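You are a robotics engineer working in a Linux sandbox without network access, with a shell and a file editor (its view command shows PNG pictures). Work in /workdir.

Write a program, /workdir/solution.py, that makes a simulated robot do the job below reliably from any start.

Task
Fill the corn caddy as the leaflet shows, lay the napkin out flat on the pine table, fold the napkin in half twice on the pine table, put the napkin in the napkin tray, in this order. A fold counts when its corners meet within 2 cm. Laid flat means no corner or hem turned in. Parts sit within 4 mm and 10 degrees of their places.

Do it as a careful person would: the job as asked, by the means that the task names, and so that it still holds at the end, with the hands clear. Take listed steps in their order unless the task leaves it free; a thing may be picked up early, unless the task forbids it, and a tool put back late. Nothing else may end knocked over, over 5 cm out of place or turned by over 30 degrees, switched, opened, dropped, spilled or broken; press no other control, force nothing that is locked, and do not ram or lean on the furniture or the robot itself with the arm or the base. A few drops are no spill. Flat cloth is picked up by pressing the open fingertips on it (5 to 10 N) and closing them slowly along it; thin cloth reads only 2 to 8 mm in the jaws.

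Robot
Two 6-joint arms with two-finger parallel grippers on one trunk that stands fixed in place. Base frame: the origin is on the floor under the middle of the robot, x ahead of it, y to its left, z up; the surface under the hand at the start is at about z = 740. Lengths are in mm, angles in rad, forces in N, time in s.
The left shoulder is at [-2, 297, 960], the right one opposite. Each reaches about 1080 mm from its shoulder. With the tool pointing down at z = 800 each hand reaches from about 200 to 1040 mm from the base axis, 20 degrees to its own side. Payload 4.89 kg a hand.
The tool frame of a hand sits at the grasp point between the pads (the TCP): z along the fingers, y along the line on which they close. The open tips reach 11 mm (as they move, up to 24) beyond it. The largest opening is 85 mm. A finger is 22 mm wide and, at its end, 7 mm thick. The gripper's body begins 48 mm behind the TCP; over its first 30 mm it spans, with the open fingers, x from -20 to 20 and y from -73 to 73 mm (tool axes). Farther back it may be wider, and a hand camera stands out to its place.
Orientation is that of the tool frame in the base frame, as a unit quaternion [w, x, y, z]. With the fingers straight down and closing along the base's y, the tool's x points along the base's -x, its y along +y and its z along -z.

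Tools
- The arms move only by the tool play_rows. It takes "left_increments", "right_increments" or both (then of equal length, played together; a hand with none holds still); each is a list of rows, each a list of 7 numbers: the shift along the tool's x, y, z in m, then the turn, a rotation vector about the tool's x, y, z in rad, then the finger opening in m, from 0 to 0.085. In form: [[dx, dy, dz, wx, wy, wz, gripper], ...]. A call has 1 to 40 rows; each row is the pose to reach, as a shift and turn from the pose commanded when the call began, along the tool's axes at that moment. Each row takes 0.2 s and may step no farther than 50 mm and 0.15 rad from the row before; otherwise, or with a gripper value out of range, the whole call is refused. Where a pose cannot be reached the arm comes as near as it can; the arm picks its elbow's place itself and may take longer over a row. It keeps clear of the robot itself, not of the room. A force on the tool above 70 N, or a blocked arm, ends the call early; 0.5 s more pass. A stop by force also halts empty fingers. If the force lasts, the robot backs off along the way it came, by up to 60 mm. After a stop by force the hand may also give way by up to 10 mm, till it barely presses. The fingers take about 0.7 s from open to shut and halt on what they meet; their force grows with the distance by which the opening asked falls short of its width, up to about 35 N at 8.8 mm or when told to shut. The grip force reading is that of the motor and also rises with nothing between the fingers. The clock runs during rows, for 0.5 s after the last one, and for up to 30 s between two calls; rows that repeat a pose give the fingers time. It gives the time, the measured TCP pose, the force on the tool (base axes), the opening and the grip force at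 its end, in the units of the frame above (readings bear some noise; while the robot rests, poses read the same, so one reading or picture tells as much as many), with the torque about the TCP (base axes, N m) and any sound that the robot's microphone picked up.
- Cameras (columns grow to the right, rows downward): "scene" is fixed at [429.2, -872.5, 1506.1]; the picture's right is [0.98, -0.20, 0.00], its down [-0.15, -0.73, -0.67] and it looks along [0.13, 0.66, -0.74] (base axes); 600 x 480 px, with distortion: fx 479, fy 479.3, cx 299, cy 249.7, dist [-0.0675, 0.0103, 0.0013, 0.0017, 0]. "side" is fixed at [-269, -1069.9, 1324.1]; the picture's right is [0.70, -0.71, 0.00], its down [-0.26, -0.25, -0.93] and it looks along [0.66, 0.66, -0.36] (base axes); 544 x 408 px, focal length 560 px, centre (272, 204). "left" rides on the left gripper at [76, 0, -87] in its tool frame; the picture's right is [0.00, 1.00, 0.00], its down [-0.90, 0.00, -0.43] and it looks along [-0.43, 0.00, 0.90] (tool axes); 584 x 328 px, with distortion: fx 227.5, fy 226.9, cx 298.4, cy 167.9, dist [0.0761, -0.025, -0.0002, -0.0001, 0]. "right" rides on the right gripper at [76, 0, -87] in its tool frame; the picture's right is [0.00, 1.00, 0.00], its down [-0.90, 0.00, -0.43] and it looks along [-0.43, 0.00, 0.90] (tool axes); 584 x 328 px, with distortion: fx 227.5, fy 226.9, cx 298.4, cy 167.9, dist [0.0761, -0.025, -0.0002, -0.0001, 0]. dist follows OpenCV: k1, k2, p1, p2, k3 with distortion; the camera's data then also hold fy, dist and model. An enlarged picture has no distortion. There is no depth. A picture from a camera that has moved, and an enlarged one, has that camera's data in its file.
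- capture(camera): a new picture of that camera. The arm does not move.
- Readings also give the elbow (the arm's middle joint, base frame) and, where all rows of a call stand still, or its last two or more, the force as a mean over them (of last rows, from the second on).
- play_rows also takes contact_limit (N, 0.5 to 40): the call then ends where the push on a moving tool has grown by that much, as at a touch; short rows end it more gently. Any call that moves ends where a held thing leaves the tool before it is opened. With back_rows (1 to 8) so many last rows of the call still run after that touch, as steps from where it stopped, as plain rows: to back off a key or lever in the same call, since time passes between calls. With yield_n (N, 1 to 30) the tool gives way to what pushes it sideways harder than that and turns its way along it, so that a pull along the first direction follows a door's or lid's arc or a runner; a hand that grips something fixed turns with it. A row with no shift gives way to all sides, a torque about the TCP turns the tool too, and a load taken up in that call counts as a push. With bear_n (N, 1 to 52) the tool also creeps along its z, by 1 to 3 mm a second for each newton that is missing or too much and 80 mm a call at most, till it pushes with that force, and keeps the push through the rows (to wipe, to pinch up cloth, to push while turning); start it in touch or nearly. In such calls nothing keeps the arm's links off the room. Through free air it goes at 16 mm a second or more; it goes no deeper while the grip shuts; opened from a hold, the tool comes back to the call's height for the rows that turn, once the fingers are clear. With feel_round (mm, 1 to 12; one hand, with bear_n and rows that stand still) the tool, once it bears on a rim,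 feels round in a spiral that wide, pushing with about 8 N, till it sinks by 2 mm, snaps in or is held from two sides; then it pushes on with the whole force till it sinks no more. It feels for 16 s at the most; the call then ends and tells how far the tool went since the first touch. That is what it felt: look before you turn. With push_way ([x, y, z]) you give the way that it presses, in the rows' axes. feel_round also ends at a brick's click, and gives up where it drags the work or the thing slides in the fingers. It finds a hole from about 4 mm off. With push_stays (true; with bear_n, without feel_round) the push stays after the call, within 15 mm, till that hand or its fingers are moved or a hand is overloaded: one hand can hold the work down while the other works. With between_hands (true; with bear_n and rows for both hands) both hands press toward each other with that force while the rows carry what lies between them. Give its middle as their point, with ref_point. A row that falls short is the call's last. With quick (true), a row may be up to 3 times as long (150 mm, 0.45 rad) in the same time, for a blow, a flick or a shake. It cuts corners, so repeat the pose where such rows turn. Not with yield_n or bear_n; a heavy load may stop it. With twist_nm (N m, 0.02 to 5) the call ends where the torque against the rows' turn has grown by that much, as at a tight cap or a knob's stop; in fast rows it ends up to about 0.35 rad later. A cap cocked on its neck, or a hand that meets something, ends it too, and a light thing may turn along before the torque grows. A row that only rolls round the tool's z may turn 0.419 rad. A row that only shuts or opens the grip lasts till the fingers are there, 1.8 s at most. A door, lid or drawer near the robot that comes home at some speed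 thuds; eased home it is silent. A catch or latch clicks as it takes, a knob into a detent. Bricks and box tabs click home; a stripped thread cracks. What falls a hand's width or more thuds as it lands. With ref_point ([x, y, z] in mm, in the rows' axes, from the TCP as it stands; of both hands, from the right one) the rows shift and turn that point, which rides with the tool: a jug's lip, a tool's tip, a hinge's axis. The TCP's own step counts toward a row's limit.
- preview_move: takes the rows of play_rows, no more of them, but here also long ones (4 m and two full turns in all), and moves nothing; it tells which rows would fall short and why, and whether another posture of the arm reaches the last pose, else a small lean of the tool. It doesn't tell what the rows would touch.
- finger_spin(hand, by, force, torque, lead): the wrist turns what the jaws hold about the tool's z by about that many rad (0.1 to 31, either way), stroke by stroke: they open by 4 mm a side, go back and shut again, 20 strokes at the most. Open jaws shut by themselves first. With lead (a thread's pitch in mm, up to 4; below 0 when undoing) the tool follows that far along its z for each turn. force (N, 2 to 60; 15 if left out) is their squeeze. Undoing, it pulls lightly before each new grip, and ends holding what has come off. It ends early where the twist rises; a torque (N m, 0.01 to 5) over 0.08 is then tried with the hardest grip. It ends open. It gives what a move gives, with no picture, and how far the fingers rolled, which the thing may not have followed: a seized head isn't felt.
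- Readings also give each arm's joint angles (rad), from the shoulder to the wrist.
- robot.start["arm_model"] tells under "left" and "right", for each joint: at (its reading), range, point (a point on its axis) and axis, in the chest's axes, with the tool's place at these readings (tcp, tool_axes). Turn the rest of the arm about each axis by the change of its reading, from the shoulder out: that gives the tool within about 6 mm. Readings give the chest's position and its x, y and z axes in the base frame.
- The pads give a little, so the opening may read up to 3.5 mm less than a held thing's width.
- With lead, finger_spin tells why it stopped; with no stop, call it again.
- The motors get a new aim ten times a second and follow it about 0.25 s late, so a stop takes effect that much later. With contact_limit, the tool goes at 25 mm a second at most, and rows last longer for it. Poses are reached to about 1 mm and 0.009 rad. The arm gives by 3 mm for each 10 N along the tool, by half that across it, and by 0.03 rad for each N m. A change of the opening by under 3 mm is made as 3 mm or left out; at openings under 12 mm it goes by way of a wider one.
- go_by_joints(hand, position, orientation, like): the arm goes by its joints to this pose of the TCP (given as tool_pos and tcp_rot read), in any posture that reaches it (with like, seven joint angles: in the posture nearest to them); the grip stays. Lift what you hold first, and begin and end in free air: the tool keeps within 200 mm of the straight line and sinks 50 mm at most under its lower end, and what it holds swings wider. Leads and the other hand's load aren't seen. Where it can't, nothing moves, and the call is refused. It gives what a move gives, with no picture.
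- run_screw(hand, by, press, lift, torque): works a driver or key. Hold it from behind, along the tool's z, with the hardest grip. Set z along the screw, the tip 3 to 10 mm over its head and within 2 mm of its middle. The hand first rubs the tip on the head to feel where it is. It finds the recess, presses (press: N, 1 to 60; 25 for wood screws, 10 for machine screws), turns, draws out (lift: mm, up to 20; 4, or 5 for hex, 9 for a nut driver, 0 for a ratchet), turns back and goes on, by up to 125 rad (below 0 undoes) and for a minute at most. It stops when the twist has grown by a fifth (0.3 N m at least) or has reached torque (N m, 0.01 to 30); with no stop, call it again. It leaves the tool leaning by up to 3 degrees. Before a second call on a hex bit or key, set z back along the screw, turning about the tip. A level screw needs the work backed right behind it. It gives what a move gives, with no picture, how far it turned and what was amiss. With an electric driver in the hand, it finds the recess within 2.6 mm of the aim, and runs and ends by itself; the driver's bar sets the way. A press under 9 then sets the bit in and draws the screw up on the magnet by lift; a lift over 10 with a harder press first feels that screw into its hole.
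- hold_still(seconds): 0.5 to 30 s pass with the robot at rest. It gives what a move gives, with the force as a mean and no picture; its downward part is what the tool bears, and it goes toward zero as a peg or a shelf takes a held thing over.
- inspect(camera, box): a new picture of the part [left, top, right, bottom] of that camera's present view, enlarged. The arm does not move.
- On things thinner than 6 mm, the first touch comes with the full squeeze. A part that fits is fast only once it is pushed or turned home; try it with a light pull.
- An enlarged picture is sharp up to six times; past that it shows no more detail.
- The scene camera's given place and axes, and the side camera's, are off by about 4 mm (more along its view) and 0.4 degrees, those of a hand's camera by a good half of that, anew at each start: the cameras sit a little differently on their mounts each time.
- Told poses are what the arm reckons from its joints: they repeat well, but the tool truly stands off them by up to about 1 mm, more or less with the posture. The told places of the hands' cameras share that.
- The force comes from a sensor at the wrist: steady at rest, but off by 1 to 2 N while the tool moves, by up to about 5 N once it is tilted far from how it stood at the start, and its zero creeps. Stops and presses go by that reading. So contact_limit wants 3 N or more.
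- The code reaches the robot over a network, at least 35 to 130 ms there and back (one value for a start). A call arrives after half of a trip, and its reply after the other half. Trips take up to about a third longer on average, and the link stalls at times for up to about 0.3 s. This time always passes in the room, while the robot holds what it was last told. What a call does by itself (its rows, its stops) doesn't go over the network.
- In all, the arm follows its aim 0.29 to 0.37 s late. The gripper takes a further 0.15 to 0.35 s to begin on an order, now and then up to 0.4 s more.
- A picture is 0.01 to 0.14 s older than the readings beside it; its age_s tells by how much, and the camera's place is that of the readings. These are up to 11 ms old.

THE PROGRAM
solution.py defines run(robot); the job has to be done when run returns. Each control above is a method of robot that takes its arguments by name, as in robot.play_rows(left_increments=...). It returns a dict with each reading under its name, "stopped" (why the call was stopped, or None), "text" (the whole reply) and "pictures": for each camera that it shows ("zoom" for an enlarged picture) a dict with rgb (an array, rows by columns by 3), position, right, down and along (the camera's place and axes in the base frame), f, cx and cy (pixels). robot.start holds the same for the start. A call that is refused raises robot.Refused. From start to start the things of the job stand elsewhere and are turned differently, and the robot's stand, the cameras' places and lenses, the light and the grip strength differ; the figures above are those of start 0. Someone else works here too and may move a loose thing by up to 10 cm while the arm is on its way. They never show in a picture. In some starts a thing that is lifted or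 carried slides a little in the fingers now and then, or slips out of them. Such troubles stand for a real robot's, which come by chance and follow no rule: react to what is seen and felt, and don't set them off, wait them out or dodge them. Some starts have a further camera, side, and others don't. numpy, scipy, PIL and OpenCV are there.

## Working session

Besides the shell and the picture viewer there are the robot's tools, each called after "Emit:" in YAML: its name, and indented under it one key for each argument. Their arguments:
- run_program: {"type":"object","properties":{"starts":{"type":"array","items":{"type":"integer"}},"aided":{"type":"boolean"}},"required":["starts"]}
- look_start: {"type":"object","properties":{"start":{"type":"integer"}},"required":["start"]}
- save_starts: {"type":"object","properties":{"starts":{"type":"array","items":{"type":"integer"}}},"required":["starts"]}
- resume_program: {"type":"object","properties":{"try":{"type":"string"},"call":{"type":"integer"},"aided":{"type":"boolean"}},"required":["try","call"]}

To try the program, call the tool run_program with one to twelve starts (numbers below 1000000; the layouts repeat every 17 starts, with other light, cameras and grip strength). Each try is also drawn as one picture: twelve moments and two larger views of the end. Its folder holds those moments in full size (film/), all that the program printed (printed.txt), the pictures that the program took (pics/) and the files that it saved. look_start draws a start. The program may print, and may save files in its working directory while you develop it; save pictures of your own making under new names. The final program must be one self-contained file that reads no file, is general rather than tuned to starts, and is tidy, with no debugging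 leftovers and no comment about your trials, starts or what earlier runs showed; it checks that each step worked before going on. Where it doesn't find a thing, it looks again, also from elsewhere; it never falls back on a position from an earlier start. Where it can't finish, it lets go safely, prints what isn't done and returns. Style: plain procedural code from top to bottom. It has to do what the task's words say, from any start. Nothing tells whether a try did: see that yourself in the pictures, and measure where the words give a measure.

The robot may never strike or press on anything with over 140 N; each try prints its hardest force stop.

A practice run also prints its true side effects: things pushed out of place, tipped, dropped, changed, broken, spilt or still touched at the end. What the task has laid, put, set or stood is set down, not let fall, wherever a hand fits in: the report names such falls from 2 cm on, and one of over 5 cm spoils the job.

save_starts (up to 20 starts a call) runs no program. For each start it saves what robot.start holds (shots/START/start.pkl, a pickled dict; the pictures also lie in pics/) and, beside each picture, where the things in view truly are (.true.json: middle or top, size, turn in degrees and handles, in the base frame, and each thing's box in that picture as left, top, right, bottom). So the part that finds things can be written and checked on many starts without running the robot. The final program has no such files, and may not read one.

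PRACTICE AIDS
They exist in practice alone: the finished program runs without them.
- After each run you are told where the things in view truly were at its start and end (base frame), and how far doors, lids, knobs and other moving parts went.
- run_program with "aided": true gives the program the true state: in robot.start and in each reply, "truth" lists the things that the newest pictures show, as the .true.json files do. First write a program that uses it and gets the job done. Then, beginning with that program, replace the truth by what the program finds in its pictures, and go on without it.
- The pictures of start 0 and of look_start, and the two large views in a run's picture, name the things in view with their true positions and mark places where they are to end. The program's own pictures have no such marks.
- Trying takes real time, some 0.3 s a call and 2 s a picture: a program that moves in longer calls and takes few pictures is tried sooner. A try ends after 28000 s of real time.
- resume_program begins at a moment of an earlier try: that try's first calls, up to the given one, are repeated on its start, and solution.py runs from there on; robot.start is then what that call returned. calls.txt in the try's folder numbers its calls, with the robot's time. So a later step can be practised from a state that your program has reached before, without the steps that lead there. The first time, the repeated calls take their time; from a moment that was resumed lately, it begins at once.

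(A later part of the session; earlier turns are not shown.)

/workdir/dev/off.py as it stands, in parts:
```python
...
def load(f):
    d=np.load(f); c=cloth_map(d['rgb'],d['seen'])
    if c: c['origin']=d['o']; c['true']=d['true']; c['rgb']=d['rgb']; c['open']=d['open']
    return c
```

Emit:
run_program:
  starts: [112,113,114,115,116,117,118,119,120,121,122,123]

```text
start 112: the program ran to its end; ended at 845 s after 522 calls; force stops 0; side effects: none; picture: runs/061_start112/film.png
truly, at the start (base frame, mm): corn caddy middle [369.0, -424.0, 756.0], turned -89.0 degrees; salt shaker middle [605.0, -366.0, 784.0], turned 150.0 degrees; chili shaker middle [678.0, -463.0, 772.0], turned -117.0 degrees; lavender shaker middle [599.0, -581.0, 757.0], turned 6.0 degrees; butter cup middle [552.0, -458.0, 772.0], turned 149.0 degrees; butter cup lid middle [502.0, -385.0, 764.0], turned -84.0 degrees; corn holder middle [462.0, -602.0, 749.0], turned 146.0 degrees; corn holder middle [563.0, -562.0, 749.0], turned 127.0 degrees; napkin middle [580.0, -84.0, 763.0], its own corners [[577.0, -181.0, 741.0], [503.0, -107.0, 741.0], [643.0, 3.0, 741.0], [589.0, -79.0, 803.0]], 22% lying open; pine table top [648.0, -290.0, 740.0], turned 90.0 degrees; napkin tray top [435.0, 234.0, 746.0], turned -71.0 degrees; seasoning board middle [542.0, -417.0, 758.0], turned -84.0 degrees; napkin tray middle [435.0, 234.0, 755.0], turned -71.0 degrees
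truly, at the end (base frame, mm): corn caddy middle [369.0, -424.0, 756.0], turned -89.0 degrees; salt shaker middle [398.0, -354.0, 778.0], turned 150.0 degrees; chili shaker middle [400.0, -424.0, 778.0], turned -117.0 degrees; lavender shaker middle [401.0, -493.0, 778.0], turned -43.0 degrees; butter cup middle [336.0, -425.0, 766.0], turned 151.0 degrees; butter cup lid middle [337.0, -425.0, 792.0], turned -84.0 degrees; corn holder middle [334.0, -354.0, 783.0], turned -175.0 degrees; corn holder middle [337.0, -494.0, 783.0], turned -65.0 degrees; napkin middle [438.0, 244.0, 749.0], its own corners [[378.0, 141.0, 749.0], [378.0, 138.0, 747.0], [377.0, 142.0, 747.0], [376.0, 145.0, 755.0]], 26% lying open; pine table top [648.0, -290.0, 740.0], turned 90.0 degrees; napkin tray top [435.0, 234.0, 746.0], turned -71.0 degrees; seasoning board middle [542.0, -417.0, 758.0], turned -84.0 degrees; napkin tray middle [435.0, 234.0, 755.0], turned -71.0 degrees
Done: the caddy is filled and the napkin lies folded in its tray.

start 113: the program ran to its end; ended at 2479 s after 1242 calls; force stops 1, the hardest at 70 N; side effects: none; picture: runs/061_start113/film.png
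truly, at the start (base frame, mm): corn caddy middle [318.0, -331.0, 756.0], turned -94.0 degrees; salt shaker middle [531.0, -254.0, 784.0], turned -120.0 degrees; chili shaker middle [612.0, -430.0, 757.0], turned 89.0 degrees; lavender shaker middle [621.0, -239.0, 772.0], turned -121.0 degrees; butter cup middle [464.0, -509.0, 760.0], turned 149.0 degrees; butter cup lid middle [447.0, -366.0, 764.0], turned -73.0 degrees; corn holder middle [664.0, -298.0, 749.0], turned 21.0 degrees; corn holder middle [520.0, -413.0, 761.0], turned -135.0 degrees; napkin middle [439.0, 38.0, 761.0], its own corners [[450.0, -60.0, 741.0], [362.0, 9.0, 741.0], [498.0, 124.0, 741.0], [488.0, 30.0, 796.0]], 24% lying open; pine table top [598.0, -190.0, 740.0], turned 90.0 degrees; napkin tray top [349.0, 335.0, 746.0], turned -83.0 degrees; seasoning board middle [491.0, -327.0, 758.0], turned -92.0 degrees; caddy leaflet middle [808.0, -222.0, 873.0], turned -86.0 degrees; napkin tray middle [349.0, 335.0, 755.0], turned -83.0 degrees
truly, at the end (base frame, mm): corn caddy middle [318.0, -331.0, 756.0], turned -94.0 degrees; salt shaker middle [352.0, -263.0, 778.0], turned -120.0 degrees; chili shaker middle [348.0, -333.0, 778.0], turned 81.0 degrees; lavender shaker middle [342.0, -403.0, 778.0], turned -122.0 degrees; butter cup middle [284.0, -329.0, 766.0], turned 149.0 degrees; butter cup lid middle [284.0, -329.0, 792.0], turned -73.0 degrees; corn holder middle [279.0, -398.0, 783.0], turned -14.0 degrees; corn holder middle [288.0, -259.0, 783.0], turned 11.0 degrees; napkin middle [346.0, 340.0, 749.0], its own corners [[250.0, 414.0, 748.0], [280.0, 425.0, 751.0], [255.0, 419.0, 748.0], [251.0, 410.0, 747.0]], 26% lying open; pine table top [598.0, -190.0, 740.0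], turned 90.0 degrees; napkin tray top [349.0, 335.0, 746.0], turned -83.0 degrees; seasoning board middle [491.0, -327.0, 758.0], turned -92.0 degrees; napkin tray middle [349.0, 335.0, 755.0], turned -83.0 degrees
Not done: the napkin is not laid flat, folded or put in its tray

start 114: the program ran to its end; ended at 960 s after 530 calls; force stops 0; side effects: none; picture: runs/061_start114/film.png
truly, at the start (base frame, mm): corn caddy middle [443.0, -436.0, 756.0], turned -91.0 degrees; salt shaker middle [755.0, -520.0, 772.0], turned -110.0 degrees; chili shaker middle [747.0, -326.0, 772.0], turned -155.0 degrees; lavender shaker middle [649.0, -314.0, 784.0], turned 10.0 degrees; butter cup middle [673.0, -515.0, 772.0], turned 60.0 degrees; butter cup lid middle [759.0, -394.0, 752.0], turned -75.0 degrees; corn holder middle [549.0, -490.0, 749.0], turned -2.0 degrees; corn holder middle [703.0, -448.0, 761.0], turned 104.0 degrees; napkin middle [639.0, -51.0, 761.0], its own corners [[621.0, -141.0, 741.0], [557.0, -45.0, 741.0], [719.0, 14.0, 741.0], [663.0, -45.0, 782.0]], 22% lying open; pine table top [748.0, -290.0, 740.0], turned 90.0 degrees; napkin tray top [537.0, 252.0, 746.0], turned -90.0 degrees; seasoning board middle [643.0, -420.0, 758.0], turned -90.0 degrees; napkin tray middle [537.0, 252.0, 755.0], turned -90.0 degrees
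truly, at the end (base frame, mm): corn caddy middle [443.0, -436.0, 756.0], turned -91.0 degrees; salt shaker middle [475.0, -367.0, 778.0], turned -110.0 degrees; chili shaker middle [472.0, -436.0, 778.0], turned -155.0 degrees; lavender shaker middle [472.0, -506.0, 778.0], turned 10.0 degrees; butter cup middle [410.0, -436.0, 766.0], turned 60.0 degrees; butter cup lid middle [409.0, -435.0, 792.0], turned -76.0 degrees; corn holder middle [407.0, -504.0, 783.0], turned 30.0 degrees; corn holder middle [411.0, -365.0, 783.0], turned 10.0 degrees; napkin middle [545.0, 259.0, 750.0], its own corners [[458.0, 181.0, 747.0], [457.0, 186.0, 766.0], [455.0, 179.0, 749.0], [467.0, 190.0, 756.0]], 25% lying open; pine table top [748.0, -290.0, 740.0], turned 90.0 degrees; napkin tray top [537.0, 252.0, 746.0], turned -90.0 degrees; seasoning board middle [643.0, -420.0, 758.0], turned -90.0 degrees; napkin tray middle [537.0, 252.0, 755.0], turned -90.0 degrees
Done: the caddy is filled and the napkin lies folded in its tray.

start 115: the program ran to its end; ended at 941 s after 610 calls; force stops 0; side effects: none; picture: runs/061_start115/film.png
truly, at the start (base frame, mm): corn caddy middle [356.0, -407.0, 756.0], turned -84.0 degrees; salt shaker middle [560.0, -371.0, 784.0], turned -120.0 degrees; chili shaker middle [591.0, -501.0, 784.0], turned 148.0 degrees; lavender shaker middle [504.0, -457.0, 784.0], turned 128.0 degrees; butter cup middle [673.0, -355.0, 760.0], turned 153.0 degrees; butter cup lid middle [656.0, -441.0, 752.0], turned -14.0 degrees; corn holder middle [547.0, -555.0, 749.0], turned 71.0 degrees; corn holder middle [485.0, -355.0, 761.0], turned -56.0 degrees; napkin middle [518.0, -53.0, 762.0], its own corners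 [[496.0, -134.0, 741.0], [435.0, -51.0, 741.0], [605.0, 16.0, 741.0], [528.0, -65.0, 801.0]], 22% lying open; pine table top [648.0, -290.0, 740.0], turned 90.0 degrees; napkin tray top [436.0, 259.0, 746.0], turned -90.0 degrees; seasoning board middle [527.0, -409.0, 758.0], turned -91.0 degrees; napkin tray middle [436.0, 259.0, 755.0], turned -90.0 degrees
truly, at the end (base frame, mm): corn caddy middle [356.0, -407.0, 756.0], turned -84.0 degrees; salt shaker middle [380.0, -334.0, 778.0], turned -120.0 degrees; chili shaker middle [387.0, -403.0, 778.0], turned 149.0 degrees; lavender shaker middle [394.0, -473.0, 778.0], turned 128.0 degrees; butter cup middle [323.0, -410.0, 766.0], turned 154.0 degrees; butter cup lid middle [322.0, -410.0, 792.0], turned -14.0 degrees; corn holder middle [329.0, -479.0, 783.0], turned 25.0 degrees; corn holder middle [315.0, -341.0, 783.0], turned -3.0 degrees; napkin middle [451.0, 273.0, 749.0], its own corners [[363.0, 191.0, 752.0], [361.0, 197.0, 751.0], [363.0, 198.0, 752.0], [362.0, 193.0, 748.0]], 26% lying open; pine table top [648.0, -290.0, 740.0], turned 90.0 degrees; napkin tray top [436.0, 259.0, 746.0], turned -90.0 degrees; seasoning board middle [527.0, -409.0, 758.0], turned -91.0 degrees; napkin tray middle [436.0, 259.0, 755.0], turned -90.0 degrees
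Done: the caddy is filled and the napkin lies folded in its tray.

start 116: the program ran to its end; ended at 1847 s after 931 calls; force stops 36, the hardest at 104 N; side effects: none; picture: runs/061_start116/film.png
truly, at the start (base frame, mm): corn caddy middle [348.0, -305.0, 756.0], turned -85.0 degrees; salt shaker middle [538.0, -462.0, 772.0], turned -68.0 degrees; chili shaker middle [674.0, -233.0, 772.0], turned 150.0 degrees; lavender shaker middle [495.0, -272.0, 784.0], turned 7.0 degrees; butter cup middle [564.0, -353.0, 772.0], turned 122.0 degrees; butter cup lid middle [678.0, -393.0, 752.0], turned 172.0 degrees; corn holder middle [597.0, -267.0, 761.0], turned -16.0 degrees; corn holder middle [460.0, -381.0, 751.0], turned 16.0 degrees; napkin middle [558.0, 48.0, 759.0], its own corners [[532.0, -73.0, 741.0], [474.0, 31.0, 741.0], [631.0, 128.0, 741.0], [570.0, 65.0, 791.0]], 23% lying open; pine table top [648.0, -190.0, 740.0], turned 90.0 degrees; napkin tray top [388.0, 362.0, 746.0], turned -88.0 degrees; seasoning board middle [551.0, -317.0, 758.0], turned -92.0 degrees; napkin tray middle [388.0, 362.0, 755.0], turned -88.0 degrees
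truly, at the end (base frame, mm): corn caddy middle [348.0, -305.0, 756.0], turned -85.0 degrees; salt shaker middle [372.0, -233.0, 778.0], turned -68.0 degrees; chili shaker middle [378.0, -303.0, 778.0], turned 150.0 degrees; lavender shaker middle [384.0, -372.0, 778.0], turned 7.0 degrees; butter cup middle [314.0, -308.0, 766.0], turned 122.0 degrees; butter cup lid middle [314.0, -308.0, 792.0], turned 172.0 degrees; corn holder middle [308.0, -238.0, 783.0], turned -4.0 degrees; corn holder middle [320.0, -377.0, 783.0], turned 96.0 degrees; napkin middle [401.0, 369.0, 751.0], its own corners [[312.0, 275.0, 747.0], [306.0, 289.0, 748.0], [306.0, 280.0, 747.0], [445.0, 419.0, 748.0]], 25% lying open; pine table top [648.0, -190.0, 740.0], turned 90.0 degrees; napkin tray top [388.0, 362.0, 746.0], turned -88.0 degrees; seasoning board middle [551.0, -317.0, 758.0], turned -92.0 degrees; napkin tray middle [388.0, 362.0, 755.0], turned -88.0 degrees
Done: the caddy is filled and the napkin lies folded in its tray.

start 117: the program ran to its end; ended at 1618 s after 811 calls; force stops 0; side effects: none; picture: runs/061_start117/film.png
truly, at the start (base frame, mm): corn caddy middle [451.0, -371.0, 756.0], turned -96.0 degrees; salt shaker middle [750.0, -456.0, 772.0], turned 146.0 degrees; chili shaker middle [639.0, -541.0, 772.0], turned -103.0 degrees; lavender shaker middle [759.0, -283.0, 757.0], turned -85.0 degrees; butter cup middle [578.0, -447.0, 772.0], turned -101.0 degrees; butter cup lid middle [593.0, -323.0, 764.0], turned 117.0 degrees; corn holder middle [771.0, -375.0, 749.0], turned -75.0 degrees; corn holder middle [648.0, -231.0, 749.0], turned -15.0 degrees; napkin middle [618.0, -101.0, 760.0], its own corners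 [[594.0, -194.0, 741.0], [546.0, -98.0, 741.0], [706.0, -40.0, 741.0], [631.0, -86.0, 785.0]], 23% lying open; pine table top [748.0, -240.0, 740.0], turned 90.0 degrees; napkin tray top [529.0, 294.0, 746.0], turned -106.0 degrees; seasoning board middle [630.0, -379.0, 758.0], turned -87.0 degrees; napkin tray middle [529.0, 294.0, 755.0], turned -106.0 degrees
truly, at the end (base frame, mm): corn caddy middle [451.0, -371.0, 756.0], turned -96.0 degrees; salt shaker middle [488.0, -304.0, 778.0], turned 146.0 degrees; chili shaker middle [480.0, -373.0, 778.0], turned -100.0 degrees; lavender shaker middle [473.0, -444.0, 778.0], turned 45.0 degrees; butter cup middle [418.0, -368.0, 766.0], turned -82.0 degrees; butter cup lid middle [418.0, -367.0, 792.0], turned 176.0 degrees; corn holder middle [411.0, -436.0, 783.0], turned 116.0 degrees; corn holder middle [425.0, -297.0, 783.0], turned 117.0 degrees; napkin middle [542.0, 300.0, 749.0], its own corners [[435.0, 257.0, 747.0], [432.0, 246.0, 750.0], [430.0, 245.0, 752.0], [437.0, 257.0, 750.0]], 27% lying open; pine table top [748.0, -240.0, 740.0], turned 90.0 degrees; napkin tray top [529.0, 294.0, 746.0], turned -106.0 degrees; seasoning board middle [630.0, -379.0, 758.0], turned -87.0 degrees; napkin tray middle [529.0, 294.0, 755.0], turned -106.0 degrees
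Done: the caddy is filled and the napkin lies folded in its tray.

start 118: the program ran to its end; ended at 1158 s after 679 calls; force stops 0; side effects: none; picture: runs/061_start118/film.png
truly, at the start (base frame, mm): corn caddy middle [394.0, -413.0, 756.0], turned -86.0 degrees; salt shaker middle [685.0, -452.0, 772.0], turned -47.0 degrees; chili shaker middle [535.0, -577.0, 772.0], turned -37.0 degrees; lavender shaker middle [566.0, -461.0, 784.0], turned 82.0 degrees; butter cup middle [720.0, -371.0, 760.0], turned 39.0 degrees; butter cup lid middle [535.0, -362.0, 764.0], turned 133.0 degrees; corn holder middle [627.0, -307.0, 761.0], turned -101.0 degrees; corn holder middle [610.0, -452.0, 761.0], turned -175.0 degrees; napkin middle [498.0, -70.0, 762.0], its own corners [[470.0, -162.0, 741.0], [439.0, -85.0, 741.0], [588.0, -22.0, 742.0], [530.0, -66.0, 787.0]], 22% lying open; pine table top [698.0, -290.0, 740.0], turned 90.0 degrees; napkin tray top [442.0, 249.0, 746.0], turned -85.0 degrees; seasoning board middle [593.0, -417.0, 758.0], turned -92.0 degrees; napkin tray middle [442.0, 249.0, 755.0], turned -85.0 degrees
truly, at the end (base frame, mm): corn caddy middle [394.0, -411.0, 756.0], turned -86.0 degrees; salt shaker middle [420.0, -340.0, 778.0], turned -47.0 degrees; chili shaker middle [425.0, -410.0, 778.0], turned -38.0 degrees; lavender shaker middle [429.0, -479.0, 778.0], turned 81.0 degrees; butter cup middle [361.0, -414.0, 766.0], turned 39.0 degrees; butter cup lid middle [361.0, -414.0, 792.0], turned 133.0 degrees; corn holder middle [364.0, -483.0, 783.0], turned -172.0 degrees; corn holder middle [357.0, -343.0, 783.0], turned -16.0 degrees; napkin middle [453.0, 261.0, 749.0], its own corners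 [[370.0, 172.0, 748.0], [371.0, 182.0, 747.0], [371.0, 171.0, 752.0], [371.0, 172.0, 748.0]], 25% lying open; pine table top [698.0, -290.0, 740.0], turned 90.0 degrees; napkin tray top [442.0, 249.0, 746.0], turned -85.0 degrees; seasoning board middle [593.0, -417.0, 758.0], turned -92.0 degrees; napkin tray middle [442.0, 249.0, 755.0], turned -85.0 degrees
Done: the caddy is filled and the napkin lies folded in its tray.

start 119: the program ran to its end; ended at 595 s after 362 calls; force stops 0; side effects: none; picture: runs/061_start119/film.png
truly, at the start (base frame, mm): corn caddy middle [457.0, -394.0, 756.0], turned -80.0 degrees; salt shaker middle [637.0, -401.0, 784.0], turned -165.0 degrees; chili shaker middle [744.0, -370.0, 772.0], turned 136.0 degrees; lavender shaker middle [703.0, -433.0, 784.0], turned -21.0 degrees; butter cup middle [595.0, -543.0, 760.0], turned -45.0 degrees; butter cup lid middle [684.0, -265.0, 764.0], turned 136.0 degrees; corn holder middle [783.0, -440.0, 749.0], turned 35.0 degrees; corn holder middle [624.0, -292.0, 761.0], turned 129.0 degrees; napkin middle [598.0, -34.0, 761.0], its own corners [[598.0, -128.0, 741.0], [509.0, -51.0, 741.0], [674.0, 66.0, 742.0], [656.0, -24.0, 777.0]], 22% lying open; pine table top [748.0, -240.0, 740.0], turned 90.0 degrees; napkin tray top [516.0, 309.0, 746.0], turned -96.0 degrees; seasoning board middle [643.0, -370.0, 758.0], turned -90.0 degrees; napkin tray middle [516.0, 309.0, 755.0], turned -96.0 degrees
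truly, at the end (base frame, mm): corn caddy middle [457.0, -394.0, 756.0], turned -80.0 degrees; salt shaker middle [474.0, -319.0, 778.0], turned -166.0 degrees; chili shaker middle [486.0, -389.0, 778.0], turned 137.0 degrees; lavender shaker middle [498.0, -457.0, 778.0], turned -22.0 degrees; butter cup middle [424.0, -400.0, 766.0], turned -45.0 degrees; butter cup lid middle [423.0, -401.0, 792.0], turned 136.0 degrees; corn holder middle [412.0, -331.0, 783.0], turned 108.0 degrees; corn holder middle [436.0, -469.0, 783.0], turned -170.0 degrees; napkin middle [524.0, 323.0, 748.0], its own corners [[426.0, 254.0, 749.0], [428.0, 255.0, 747.0], [427.0, 250.0, 748.0], [426.0, 253.0, 748.0]], 26% lying open; pine table top [748.0, -240.0, 740.0], turned 90.0 degrees; napkin tray top [516.0, 309.0, 746.0], turned -96.0 degrees; seasoning board middle [643.0, -370.0, 758.0], turned -90.0 degrees; napkin tray middle [516.0, 309.0, 755.0], turned -96.0 degrees
Done: the caddy is filled and the napkin lies folded in its tray.

start 120: the program ran to its end; ended at 651 s after 396 calls; force stops 0; side effects: none; picture: runs/061_start120/film.png
truly, at the start (base frame, mm): corn caddy middle [504.0, -323.0, 756.0], turned -90.0 degrees; salt shaker middle [671.0, -564.0, 757.0], turned 8.0 degrees; chili shaker middle [660.0, -464.0, 757.0], turned 171.0 degrees; lavender shaker middle [765.0, -459.0, 772.0], turned 2.0 degrees; butter cup middle [634.0, -326.0, 772.0], turned -105.0 degrees; butter cup lid middle [827.0, -289.0, 752.0], turned 101.0 degrees; corn holder middle [737.0, -273.0, 761.0], turned -146.0 degrees; corn holder middle [754.0, -222.0, 749.0], turned 2.0 degrees; napkin middle [686.0, 20.0, 762.0], its own corners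 [[660.0, -83.0, 741.0], [605.0, 23.0, 742.0], [780.0, 108.0, 741.0], [678.0, 28.0, 777.0]], 21% lying open; pine table top [798.0, -190.0, 740.0], turned 90.0 degrees; napkin tray top [548.0, 330.0, 746.0], turned -98.0 degrees; seasoning board middle [672.0, -307.0, 758.0], turned -90.0 degrees; napkin tray middle [548.0, 330.0, 755.0], turned -98.0 degrees; sachet middle [588.0, -820.0, 751.0], turned -90.0 degrees
truly, at the end (base frame, mm): corn caddy middle [504.0, -323.0, 756.0], turned -90.0 degrees; salt shaker middle [534.0, -253.0, 778.0], turned -99.0 degrees; chili shaker middle [535.0, -323.0, 778.0], turned -98.0 degrees; lavender shaker middle [534.0, -394.0, 778.0], turned 2.0 degrees; butter cup middle [471.0, -323.0, 766.0], turned -107.0 degrees; butter cup lid middle [471.0, -323.0, 792.0], turned 100.0 degrees; corn holder middle [471.0, -252.0, 783.0], turned -17.0 degrees; corn holder middle [470.0, -392.0, 783.0], turned 100.0 degrees; napkin middle [560.0, 344.0, 749.0], its own corners [[456.0, 279.0, 750.0], [460.0, 283.0, 746.0], [460.0, 282.0, 747.0], [459.0, 278.0, 748.0]], 26% lying open; pine table top [798.0, -190.0, 740.0], turned 90.0 degrees; napkin tray top [548.0, 330.0, 746.0], turned -98.0 degrees; seasoning board middle [672.0, -307.0, 758.0], turned -90.0 degrees; napkin tray middle [548.0, 330.0, 755.0], turned -98.0 degrees
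Done: the caddy is filled and the napkin lies folded in its tray.

start 121: the program ran to its end; ended at 819 s after 417 calls; force stops 0; side effects: none; picture: runs/061_start121/film.png
truly, at the start (base frame, mm): corn caddy middle [462.0, -391.0, 756.0], turned -82.0 degrees; salt shaker middle [621.0, -593.0, 772.0], turned 46.0 degrees; chili shaker middle [593.0, -480.0, 784.0], turned 62.0 degrees; lavender shaker middle [707.0, -560.0, 772.0], turned 18.0 degrees; butter cup middle [605.0, -403.0, 772.0], turned 66.0 degrees; butter cup lid middle [683.0, -328.0, 764.0], turned -88.0 degrees; corn holder middle [699.0, -492.0, 761.0], turned 121.0 degrees; corn holder middle [553.0, -552.0, 749.0], turned -88.0 degrees; napkin middle [646.0, -129.0, 761.0], its own corners [[636.0, -254.0, 741.0], [584.0, -163.0, 741.0], [700.0, -27.0, 742.0], [650.0, -105.0, 784.0]], 22% lying open; pine table top [748.0, -290.0, 740.0], turned 90.0 degrees; napkin tray top [514.0, 229.0, 746.0], turned -94.0 degrees; napkin tray middle [514.0, 229.0, 755.0], turned -94.0 degrees; seasoning board middle [643.0, -420.0, 758.0], turned -90.0 degrees
truly, at the end (base frame, mm): corn caddy middle [462.0, -389.0, 756.0], turned -82.0 degrees; salt shaker middle [483.0, -316.0, 778.0], turned 46.0 degrees; chili shaker middle [491.0, -384.0, 778.0], turned 62.0 degrees; lavender shaker middle [501.0, -454.0, 778.0], turned 18.0 degrees; butter cup middle [429.0, -394.0, 766.0], turned 66.0 degrees; butter cup lid middle [429.0, -394.0, 792.0], turned -88.0 degrees; corn holder middle [438.0, -463.0, 783.0], turned 20.0 degrees; corn holder middle [418.0, -325.0, 783.0], turned -92.0 degrees; napkin middle [524.0, 246.0, 749.0], its own corners [[430.0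, 173.0, 756.0], [431.0, 168.0, 751.0], [433.0, 171.0, 748.0], [434.0, 174.0, 747.0]], 26% lying open; pine table top [748.0, -290.0, 740.0], turned 90.0 degrees; napkin tray top [514.0, 229.0, 746.0], turned -94.0 degrees; seasoning board middle [643.0, -420.0, 758.0], turned -90.0 degrees; napkin tray middle [514.0, 229.0, 755.0], turned -94.0 degrees
Done: the caddy is filled and the napkin lies folded in its tray.

start 122: the program ran to its end; ended at 765 s after 440 calls; force stops 0; side effects: none; picture: runs/061_start122/film.png
truly, at the start (base frame, mm): corn caddy middle [456.0, -397.0, 756.0], turned -91.0 degrees; salt shaker middle [674.0, -576.0, 757.0], turned 177.0 degrees; chili shaker middle [750.0, -474.0, 772.0], turned -11.0 degrees; lavender shaker middle [596.0, -561.0, 772.0], turned 15.0 degrees; butter cup middle [702.0, -383.0, 772.0], turned 4.0 degrees; butter cup lid middle [598.0, -371.0, 764.0], turned -93.0 degrees; corn holder middle [666.0, -323.0, 761.0], turned 38.0 degrees; corn holder middle [633.0, -320.0, 761.0], turned -23.0 degrees; napkin middle [586.0, -90.0, 761.0], its own corners [[578.0, -178.0, 741.0], [508.0, -97.0, 741.0], [652.0, 10.0, 741.0], [605.0, -73.0, 793.0]], 22% lying open; pine table top [748.0, -290.0, 740.0], turned 90.0 degrees; napkin tray top [521.0, 263.0, 746.0], turned -92.0 degrees; seasoning board middle [632.0, -408.0, 758.0], turned -93.0 degrees; napkin tray middle [521.0, 263.0, 755.0], turned -92.0 degrees
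truly, at the end (base frame, mm): corn caddy middle [456.0, -397.0, 756.0], turned -91.0 degrees; salt shaker middle [489.0, -328.0, 778.0], turned 9.0 degrees; chili shaker middle [487.0, -398.0, 778.0], turned -10.0 degrees; lavender shaker middle [484.0, -467.0, 778.0], turned 15.0 degrees; butter cup middle [423.0, -396.0, 766.0], turned 4.0 degrees; butter cup lid middle [423.0, -397.0, 792.0], turned -93.0 degrees; corn holder middle [424.0, -327.0, 783.0], turned 9.0 degrees; corn holder middle [421.0, -466.0, 783.0], turned 99.0 degrees; napkin middle [532.0, 283.0, 749.0], its own corners [[442.0, 198.0, 750.0], [440.0, 212.0, 747.0], [443.0, 211.0, 751.0], [440.0, 216.0, 749.0]], 26% lying open; pine table top [748.0, -290.0, 740.0], turned 90.0 degrees; napkin tray top [521.0, 263.0, 746.0], turned -92.0 degrees; seasoning board middle [632.0, -408.0, 758.0], turned -93.0 degrees; napkin tray middle [521.0, 263.0, 755.0], turned -92.0 degrees
Done: the caddy is filled and the napkin lies folded in its tray.

start 123: the program ran to its end; ended at 773 s after 433 calls; force stops 0; side effects: none; picture: runs/061_start123/film.png
truly, at the start (base frame, mm): corn caddy middle [504.0, -331.0, 756.0], turned -90.0 degrees; salt shaker middle [663.0, -150.0, 757.0], turned -175.0 degrees; chili shaker middle [664.0, -356.0, 784.0], turned -95.0 degrees; lavender shaker middle [742.0, -467.0, 772.0], turned -14.0 degrees; butter cup middle [806.0, -223.0, 760.0], turned -61.0 degrees; butter cup lid middle [625.0, -291.0, 764.0], turned 87.0 degrees; corn holder middle [610.0, -435.0, 749.0], turned 7.0 degrees; corn holder middle [698.0, -266.0, 761.0], turned -178.0 degrees; napkin middle [591.0, 30.0, 760.0], its own corners [[593.0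, -66.0, 741.0], [513.0, 19.0, 741.0], [682.0, 114.0, 741.0], [598.0, 34.0, 788.0]], 23% lying open; pine table top [798.0, -190.0, 740.0], turned 90.0 degrees; napkin tray top [568.0, 337.0, 746.0], turned -80.0 degrees; seasoning board middle [693.0, -320.0, 758.0], turned -90.0 degrees; napkin tray middle [568.0, 337.0, 755.0], turned -80.0 degrees
truly, at the end (base frame, mm): corn caddy middle [504.0, -331.0, 756.0], turned -90.0 degrees; salt shaker middle [535.0, -262.0, 778.0], turned 131.0 degrees; chili shaker middle [534.0, -331.0, 778.0], turned -95.0 degrees; lavender shaker middle [534.0, -401.0, 778.0], turned -15.0 degrees; butter cup middle [471.0, -331.0, 766.0], turned -60.0 degrees; butter cup lid middle [470.0, -331.0, 792.0], turned 87.0 degrees; corn holder middle [470.0, -400.0, 783.0], turned 27.0 degrees; corn holder middle [471.0, -260.0, 783.0], turned -11.0 degrees; napkin middle [564.0, 344.0, 749.0], its own corners [[663.0, 276.0, 751.0], [663.0, 278.0, 750.0], [661.0, 276.0, 748.0], [663.0, 285.0, 756.0]], 26% lying open; pine table top [798.0, -190.0, 740.0], turned 90.0 degrees; napkin tray top [568.0, 337.0, 746.0], turned -80.0 degrees; seasoning board middle [693.0, -320.0, 758.0], turned -90.0 degrees; napkin tray middle [568.0, 337.0, 755.0], turned -80.0 degrees
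Done: the caddy is filled and the napkin lies folded in its tray.
```

```bash
cd /workdir; head -5 runs/061_start116/calls.txt; grep -n "70 N\|limit" runs/061_start116/calls.txt | cut -c1-220 | head -50; ls runs/061_start116/pics | tail -8; ls runs/061_start116/film
```

```text
1 1.8 s play_rows
2 2.9 s play_rows
3 3.0 s capture
4 5.7 s play_rows
5 5.8 s inspect
980_zoom.json
980_zoom.png
992_zoom.json
992_zoom.png
995_zoom.json
995_zoom.png
997_zoom.json
997_zoom.png
00_0s.png
01_54s.png
02_107s.png
03_172s.png
04_270s.png
05_434s.png
06_667s.png
07_826s.png
08_1019s.png
09_1257s.png
10_1545s.png
11_1847s.png
```

View /workdir/runs/061_start116/film.png

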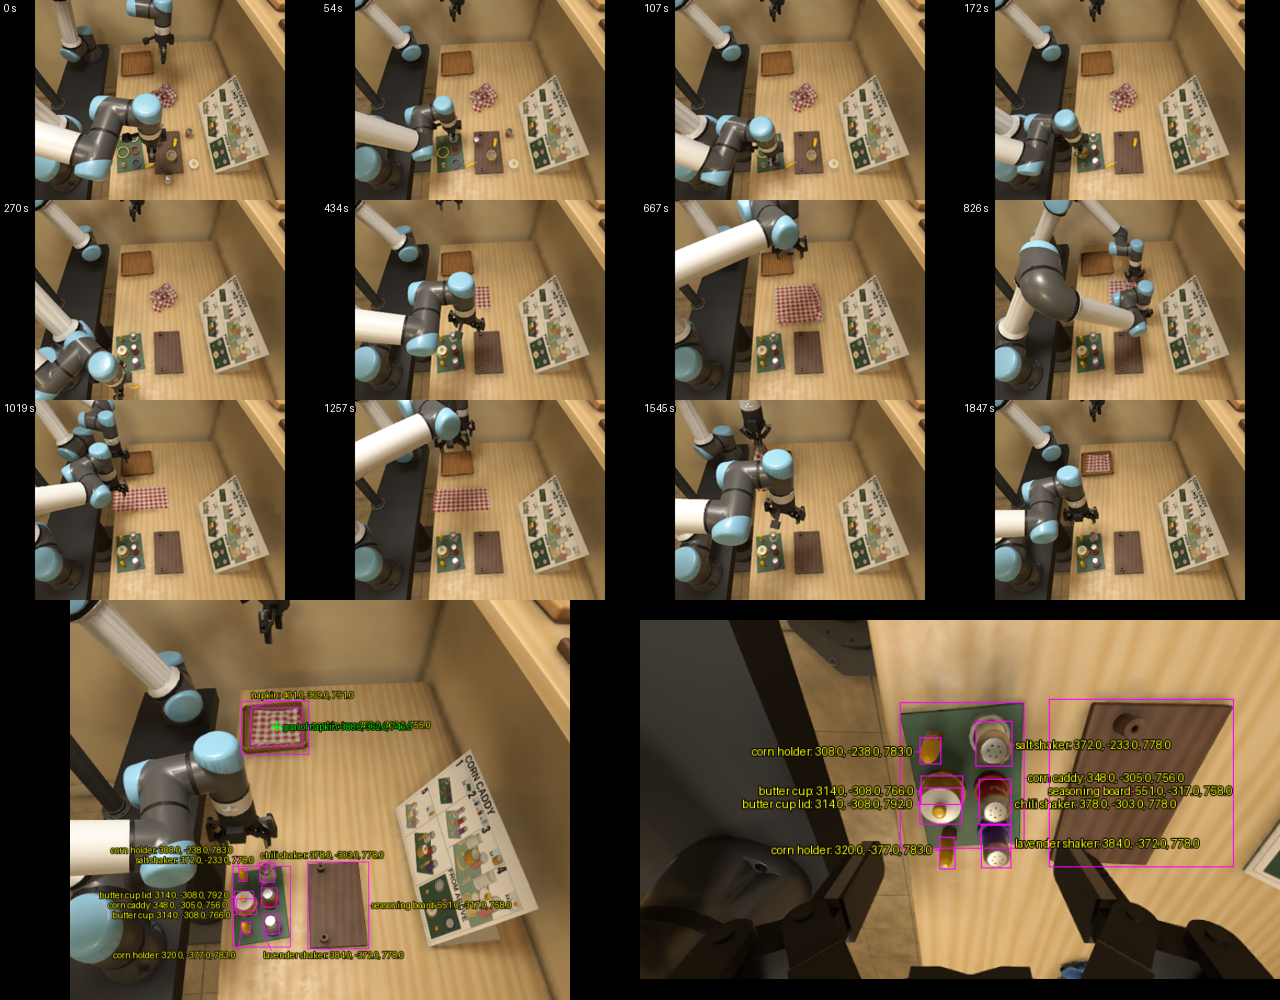

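```bash
cd /workdir && awk 'NF>4' runs/061_start116/calls.txt | cut -c1-200 | head -80; ls runs/061_start116; ls runs/061_start116/pics | grep png | sort -n | tail -70 | tr '\n' ' '; cat runs/061_start116/pics/997_zoom.json
```

```text
calls.txt
film
film.png
pics
printed.txt
solution.py
462_zoom.png 464_zoom.png 474_zoom.png 488_zoom.png 495_zoom.png 501_zoom.png 511_zoom.png 513_zoom.png 515_zoom.png 525_zoom.png 537_zoom.png 547_zoom.png 559_zoom.png 561_zoom.png 570_zoom.png 583_zoom.png 591_zoom.png 597_zoom.png 603_zoom.png 612_zoom.png 618_zoom.png 628_zoom.png 630_zoom.png 638_zoom.png 651_zoom.png 653_zoom.png 666_zoom.png 678_zoom.png 690_zoom.png 703_zoom.png 711_zoom.png 718_zoom.png 724_zoom.png 734_zoom.png 740_zoom.png 749_zoom.png 751_zoom.png 753_zoom.png 764_zoom.png 777_zoom.png 789_zoom.png 803_zoom.png 811_zoom.png 818_zoom.png 824_zoom.png 833_zoom.png 835_left.png 837_zoom.png 849_zoom.png 851_zoom.png 853_zoom.png 867_zoom.png 877_zoom.png 879_zoom.png 888_zoom.png 902_zoom.png 908_zoom.png 920_zoom.png 922_zoom.png 933_zoom.png 946_zoom.png 954_zoom.png 960_zoom.png 966_zoom.png 976_zoom.png 978_left.png 980_zoom.png 992_zoom.png 995_zoom.png 997_zoom.png {"position": [348.1, -156.4, 1040.0], "right": [1.0, 0.006, -0.0018], "down": [0.0061, -0.8637, 0.5041], "along": [0.0015, -0.5041, -0.8637], "f": 394.2, "cx": 298.1, "cy": 199.4, "age_s": 0.032}
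```

```bash
cd /workdir && python3 - <<'EOF'
import glob,json,os,cv2,numpy as np
fs=sorted(glob.glob('runs/061_start116/pics/*_zoom.png'),key=lambda f:int(os.path.basename(f).split('_')[0]))
fs=[f for f in fs if int(os.path.basename(f).split('_')[0])>=230]
ims=[]
for f in fs:
    j=json.load(open(f[:-3]+'json'))
    if j['position'][2]<1150: continue
    im=cv2.imread(f); im=cv2.resize(im[:,60:524],(200,141)); cv2.putText(im,os.path.basename(f)[:3],(2,14),0,.5,(255,255,0),2); ims.append(im)
print(len(ims))
while len(ims)%10: ims.append(np.zeros_like(ims[0]))
cv2.imwrite('v/m.png',np.vstack([np.hstack(ims[i:i+10]) for i in range(0,len(ims),10)]))
EOF
python3 - <<'EOF'
L=[l.split() for l in open('/workdir/runs/061_start116/calls.txt')]
out=[];t0=0
for l in L[200:]:
    t=float(l[1]); k={'play_rows':'','preview_move':'v','inspect':'I','capture':'C'}.get(l[3],l[3])
    out.append(('\n[%s %.0f] '%(l[0],t) if k in('I','C') else k if k else '%.1f'%(t-t0))); t0=t
print(' '.join(out))
EOF
```

```text
75
226.0 2.3 1.8 v 4.2 1.4 2.0 2.6 v v 2.5 
[212 243]  2.2 
[214 245]  v v 1.8 1.1 3.2 2.1 1.8 v 2.9 1.4 2.0 2.6 2.1 
[228 268]  2.3 
[230 270]  1.7 1.2 3.1 2.0 1.7 v 4.6 
[238 284]  
[239 284]  1.5 
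[241 286]  1.3 1.7 2.0 
[245 291]  2.9 v v v 2.4 
[251 297]  2.3 
[253 299]  1.3 
[255 300]  3.4 
[257 304]  3.8 
[259 308]  1.4 
[261 309]  2.0 
[263 311]  3.5 12.0 2.5 2.9 3.2 5.0 2.4 0.9 1.7 
[273 346]  v v 2.0 v 3.8 1.5 2.4 3.7 3.5 5.2 3.0 1.7 
[286 373]  2.8 8.9 3.2 2.9 2.8 2.1 
[293 396]  3.3 v 2.9 1.0 2.6 
[299 406]  2.3 v 2.8 0.9 1.8 
[305 414]  1.8 v 1.5 2.4 3.7 4.2 2.7 1.8 
[314 432]  2.0 
[316 434]  1.4 
[318 435]  2.5 v 4.6 1.7 2.4 3.7 v 4.4 2.7 2.8 2.3 
[330 463]  2.0 
[332 465]  1.9 
[334 467]  1.6 2.2 2.3 7.8 1.3 2.4 0.9 2.5 3.3 3.3 0.9 2.1 
[347 497]  2.7 6.4 2.9 3.9 1.6 2.7 7.2 3.1 1.3 5.0 3.3 1.0 1.7 
[361 540]  2.6 8.5 4.1 0.9 1.6 3.3 2.4 0.9 1.9 
[371 566]  2.7 15.2 1.5 3.0 3.7 5.1 5.0 0.9 1.8 
[381 606]  v v 1.9 v 3.7 1.6 2.3 1.4 16.9 1.0 2.2 
[393 637]  2.8 9.1 1.6 3.8 1.3 4.9 3.6 1.0 1.7 
[403 667]  v 1.9 v 3.5 1.6 2.4 1.4 9.4 1.0 1.0 
[414 690]  2.2 
[416 692]  2.9 10.0 3.1 1.9 4.9 3.2 1.1 1.7 
[425 721]  v v 1.9 v 3.8 1.5 2.4 3.7 3.5 4.5 2.7 1.9 
[438 747]  3.7 9.1 3.3 3.0 2.7 2.2 
[445 771]  2.4 v 3.0 0.9 1.8 
[451 780]  1.6 v 1.5 2.4 1.5 11.6 0.9 0.9 
[460 800]  1.2 
[462 801]  1.1 
[464 803]  2.8 9.0 3.1 1.4 4.9 2.2 0.9 1.7 
[473 829]  v v 2.0 v 4.1 1.6 2.3 1.5 0.8 2.1 2.7 
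[485 846]  2.1 2.1 9.5 2.6 4.5 3.2 0.9 1.9 
[494 873]  v v 1.9 v 4.2 1.5 2.4 1.3 7.6 0.9 1.0 
[506 895]  2.2 
[508 897]  2.2 9.2 2.3 4.5 2.4 0.9 1.8 
[516 920]  v v 1.9 v 4.1 1.6 2.3 3.8 3.4 5.6 2.8 1.7 
[529 948]  2.8 11.1 3.4 2.9 2.8 2.1 
[536 973]  2.4 v 2.9 1.0 1.7 
[542 982]  2.4 v 2.8 1.1 1.7 
[548 990]  1.9 v 1.7 2.4 1.5 9.5 1.0 2.0 
[557 1010]  2.3 v 2.8 1.0 1.8 
[563 1018]  1.6 v 1.5 2.4 1.5 15.9 1.1 1.9 
[572 1044]  1.3 
[574 1045]  3.0 6.3 3.2 4.5 2.4 0.9 1.8 
[582 1068]  v v 1.9 v 3.5 1.6 2.3 1.5 11.7 1.0 1.1 
[594 1093]  2.0 
[596 1095]  2.2 11.1 1.6 2.7 9.4 1.5 2.7 4.5 2.3 1.0 1.7 
[608 1136]  v v 2.1 v 3.9 1.6 2.3 1.5 13.3 1.0 2.2 
[620 1164]  2.3 8.0 2.7 6.6 2.0 2.5 4.6 2.3 0.9 1.8 
[631 1198]  v v 1.9 v 3.9 1.6 2.4 3.8 2.5 4.4 2.7 1.9 
[644 1224]  2.7 9.6 1.5 3.2 2.9 2.8 2.1 
[652 1248]  2.3 v 2.9 1.1 1.7 
[658 1257]  2.3 v 2.9 0.9 1.8 
[664 1265]  1.6 v 1.6 2.3 1.5 8.4 1.2 0.9 2.0 
[674 1284]  2.4 v 2.7 1.1 1.7 
[680 1292]  1.5 v 1.6 2.4 1.4 7.4 0.9 1.0 
[689 1309]  1.2 
[691 1310]  2.0 
[693 1312]  3.0 8.8 3.3 4.5 3.2 4.5 2.6 0.9 1.8 
[703 1345]  v v 2.0 v 3.8 1.5 2.4 3.7 1.0 3.3 1.2 1.8 
[716 1366]  2.4 18.3 2.8 3.1 1.9 2.7 4.5 2.4 0.9 1.8 
[727 1406]  v v 2.0 v 3.9 1.5 2.4 3.5 1.0 2.5 4.4 3.0 1.8 
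[741 1433]  2.8 11.1 1.6 3.1 3.0 2.7 2.2 
[749 1460]  2.4 v 2.9 1.1 1.7 
[755 1468]  2.4 v 2.8 0.9 1.8 
[761 1476]  1.6 v 1.5 2.4 3.7 4.2 2.9 1.7 
[770 1494]  2.1 
[772 1496]  1.3 
[774 1498]  2.4 v 4.6 1.7 2.4 3.7 v 4.3 2.8 2.7 2.4 
[786 1525]  1.9 
[788 1527]  1.9 
[790 1529]  1.5 2.0 2.3 3.7 1.4 2.3 1.0 2.2 3.4 4.1 0.9 2.0 
[803 1556]  2.6 8.9 1.6 4.2 4.8 5.0 3.8 1.0 1.8 
[813 1589]  2.4 
[815 1592]  2.1 9.0 4.2 3.1 5.9 2.3 1.0 1.7 
[824 1621]  v v 2.0 v 3.8 1.5 2.4 3.7 3.5 4.3 2.9 2.7 
[837 1648]  2.8 2.7 1.1 0.9 2.6 
[843 1659]  v v 2.1 v 3.3 1.6 2.3 1.5 15.9 0.9 0.6 
[855 1687]  2.2 
[857 1690]  2.9 5.0 3.1 4.0 3.1 4.5 2.5 0.9 1.8 
[867 1718]  v v 1.9 v 3.8 1.5 2.3 3.8 2.7 4.4 2.7 1.8 
[880 1743]  2.8 1.7 10.0 3.3 3.0 2.7 2.2 
[888 1769]  2.3 v 2.9 1.0 2.6 
[894 1778]  2.3 v 2.7 2.0 2.7 
[900 1788]  1.6 v 1.6 2.3 3.8 4.1 3.7 1.7 
[909 1806]  1.9 
[911 1808]  1.3 
[913 1810]  2.3 v 4.5 1.8 2.3 3.8 v 4.1 2.7 2.8 3.1 
[925 1838]  2.1 1.4 
[928 1841]  4.4 
[930 1845]  1.5
```

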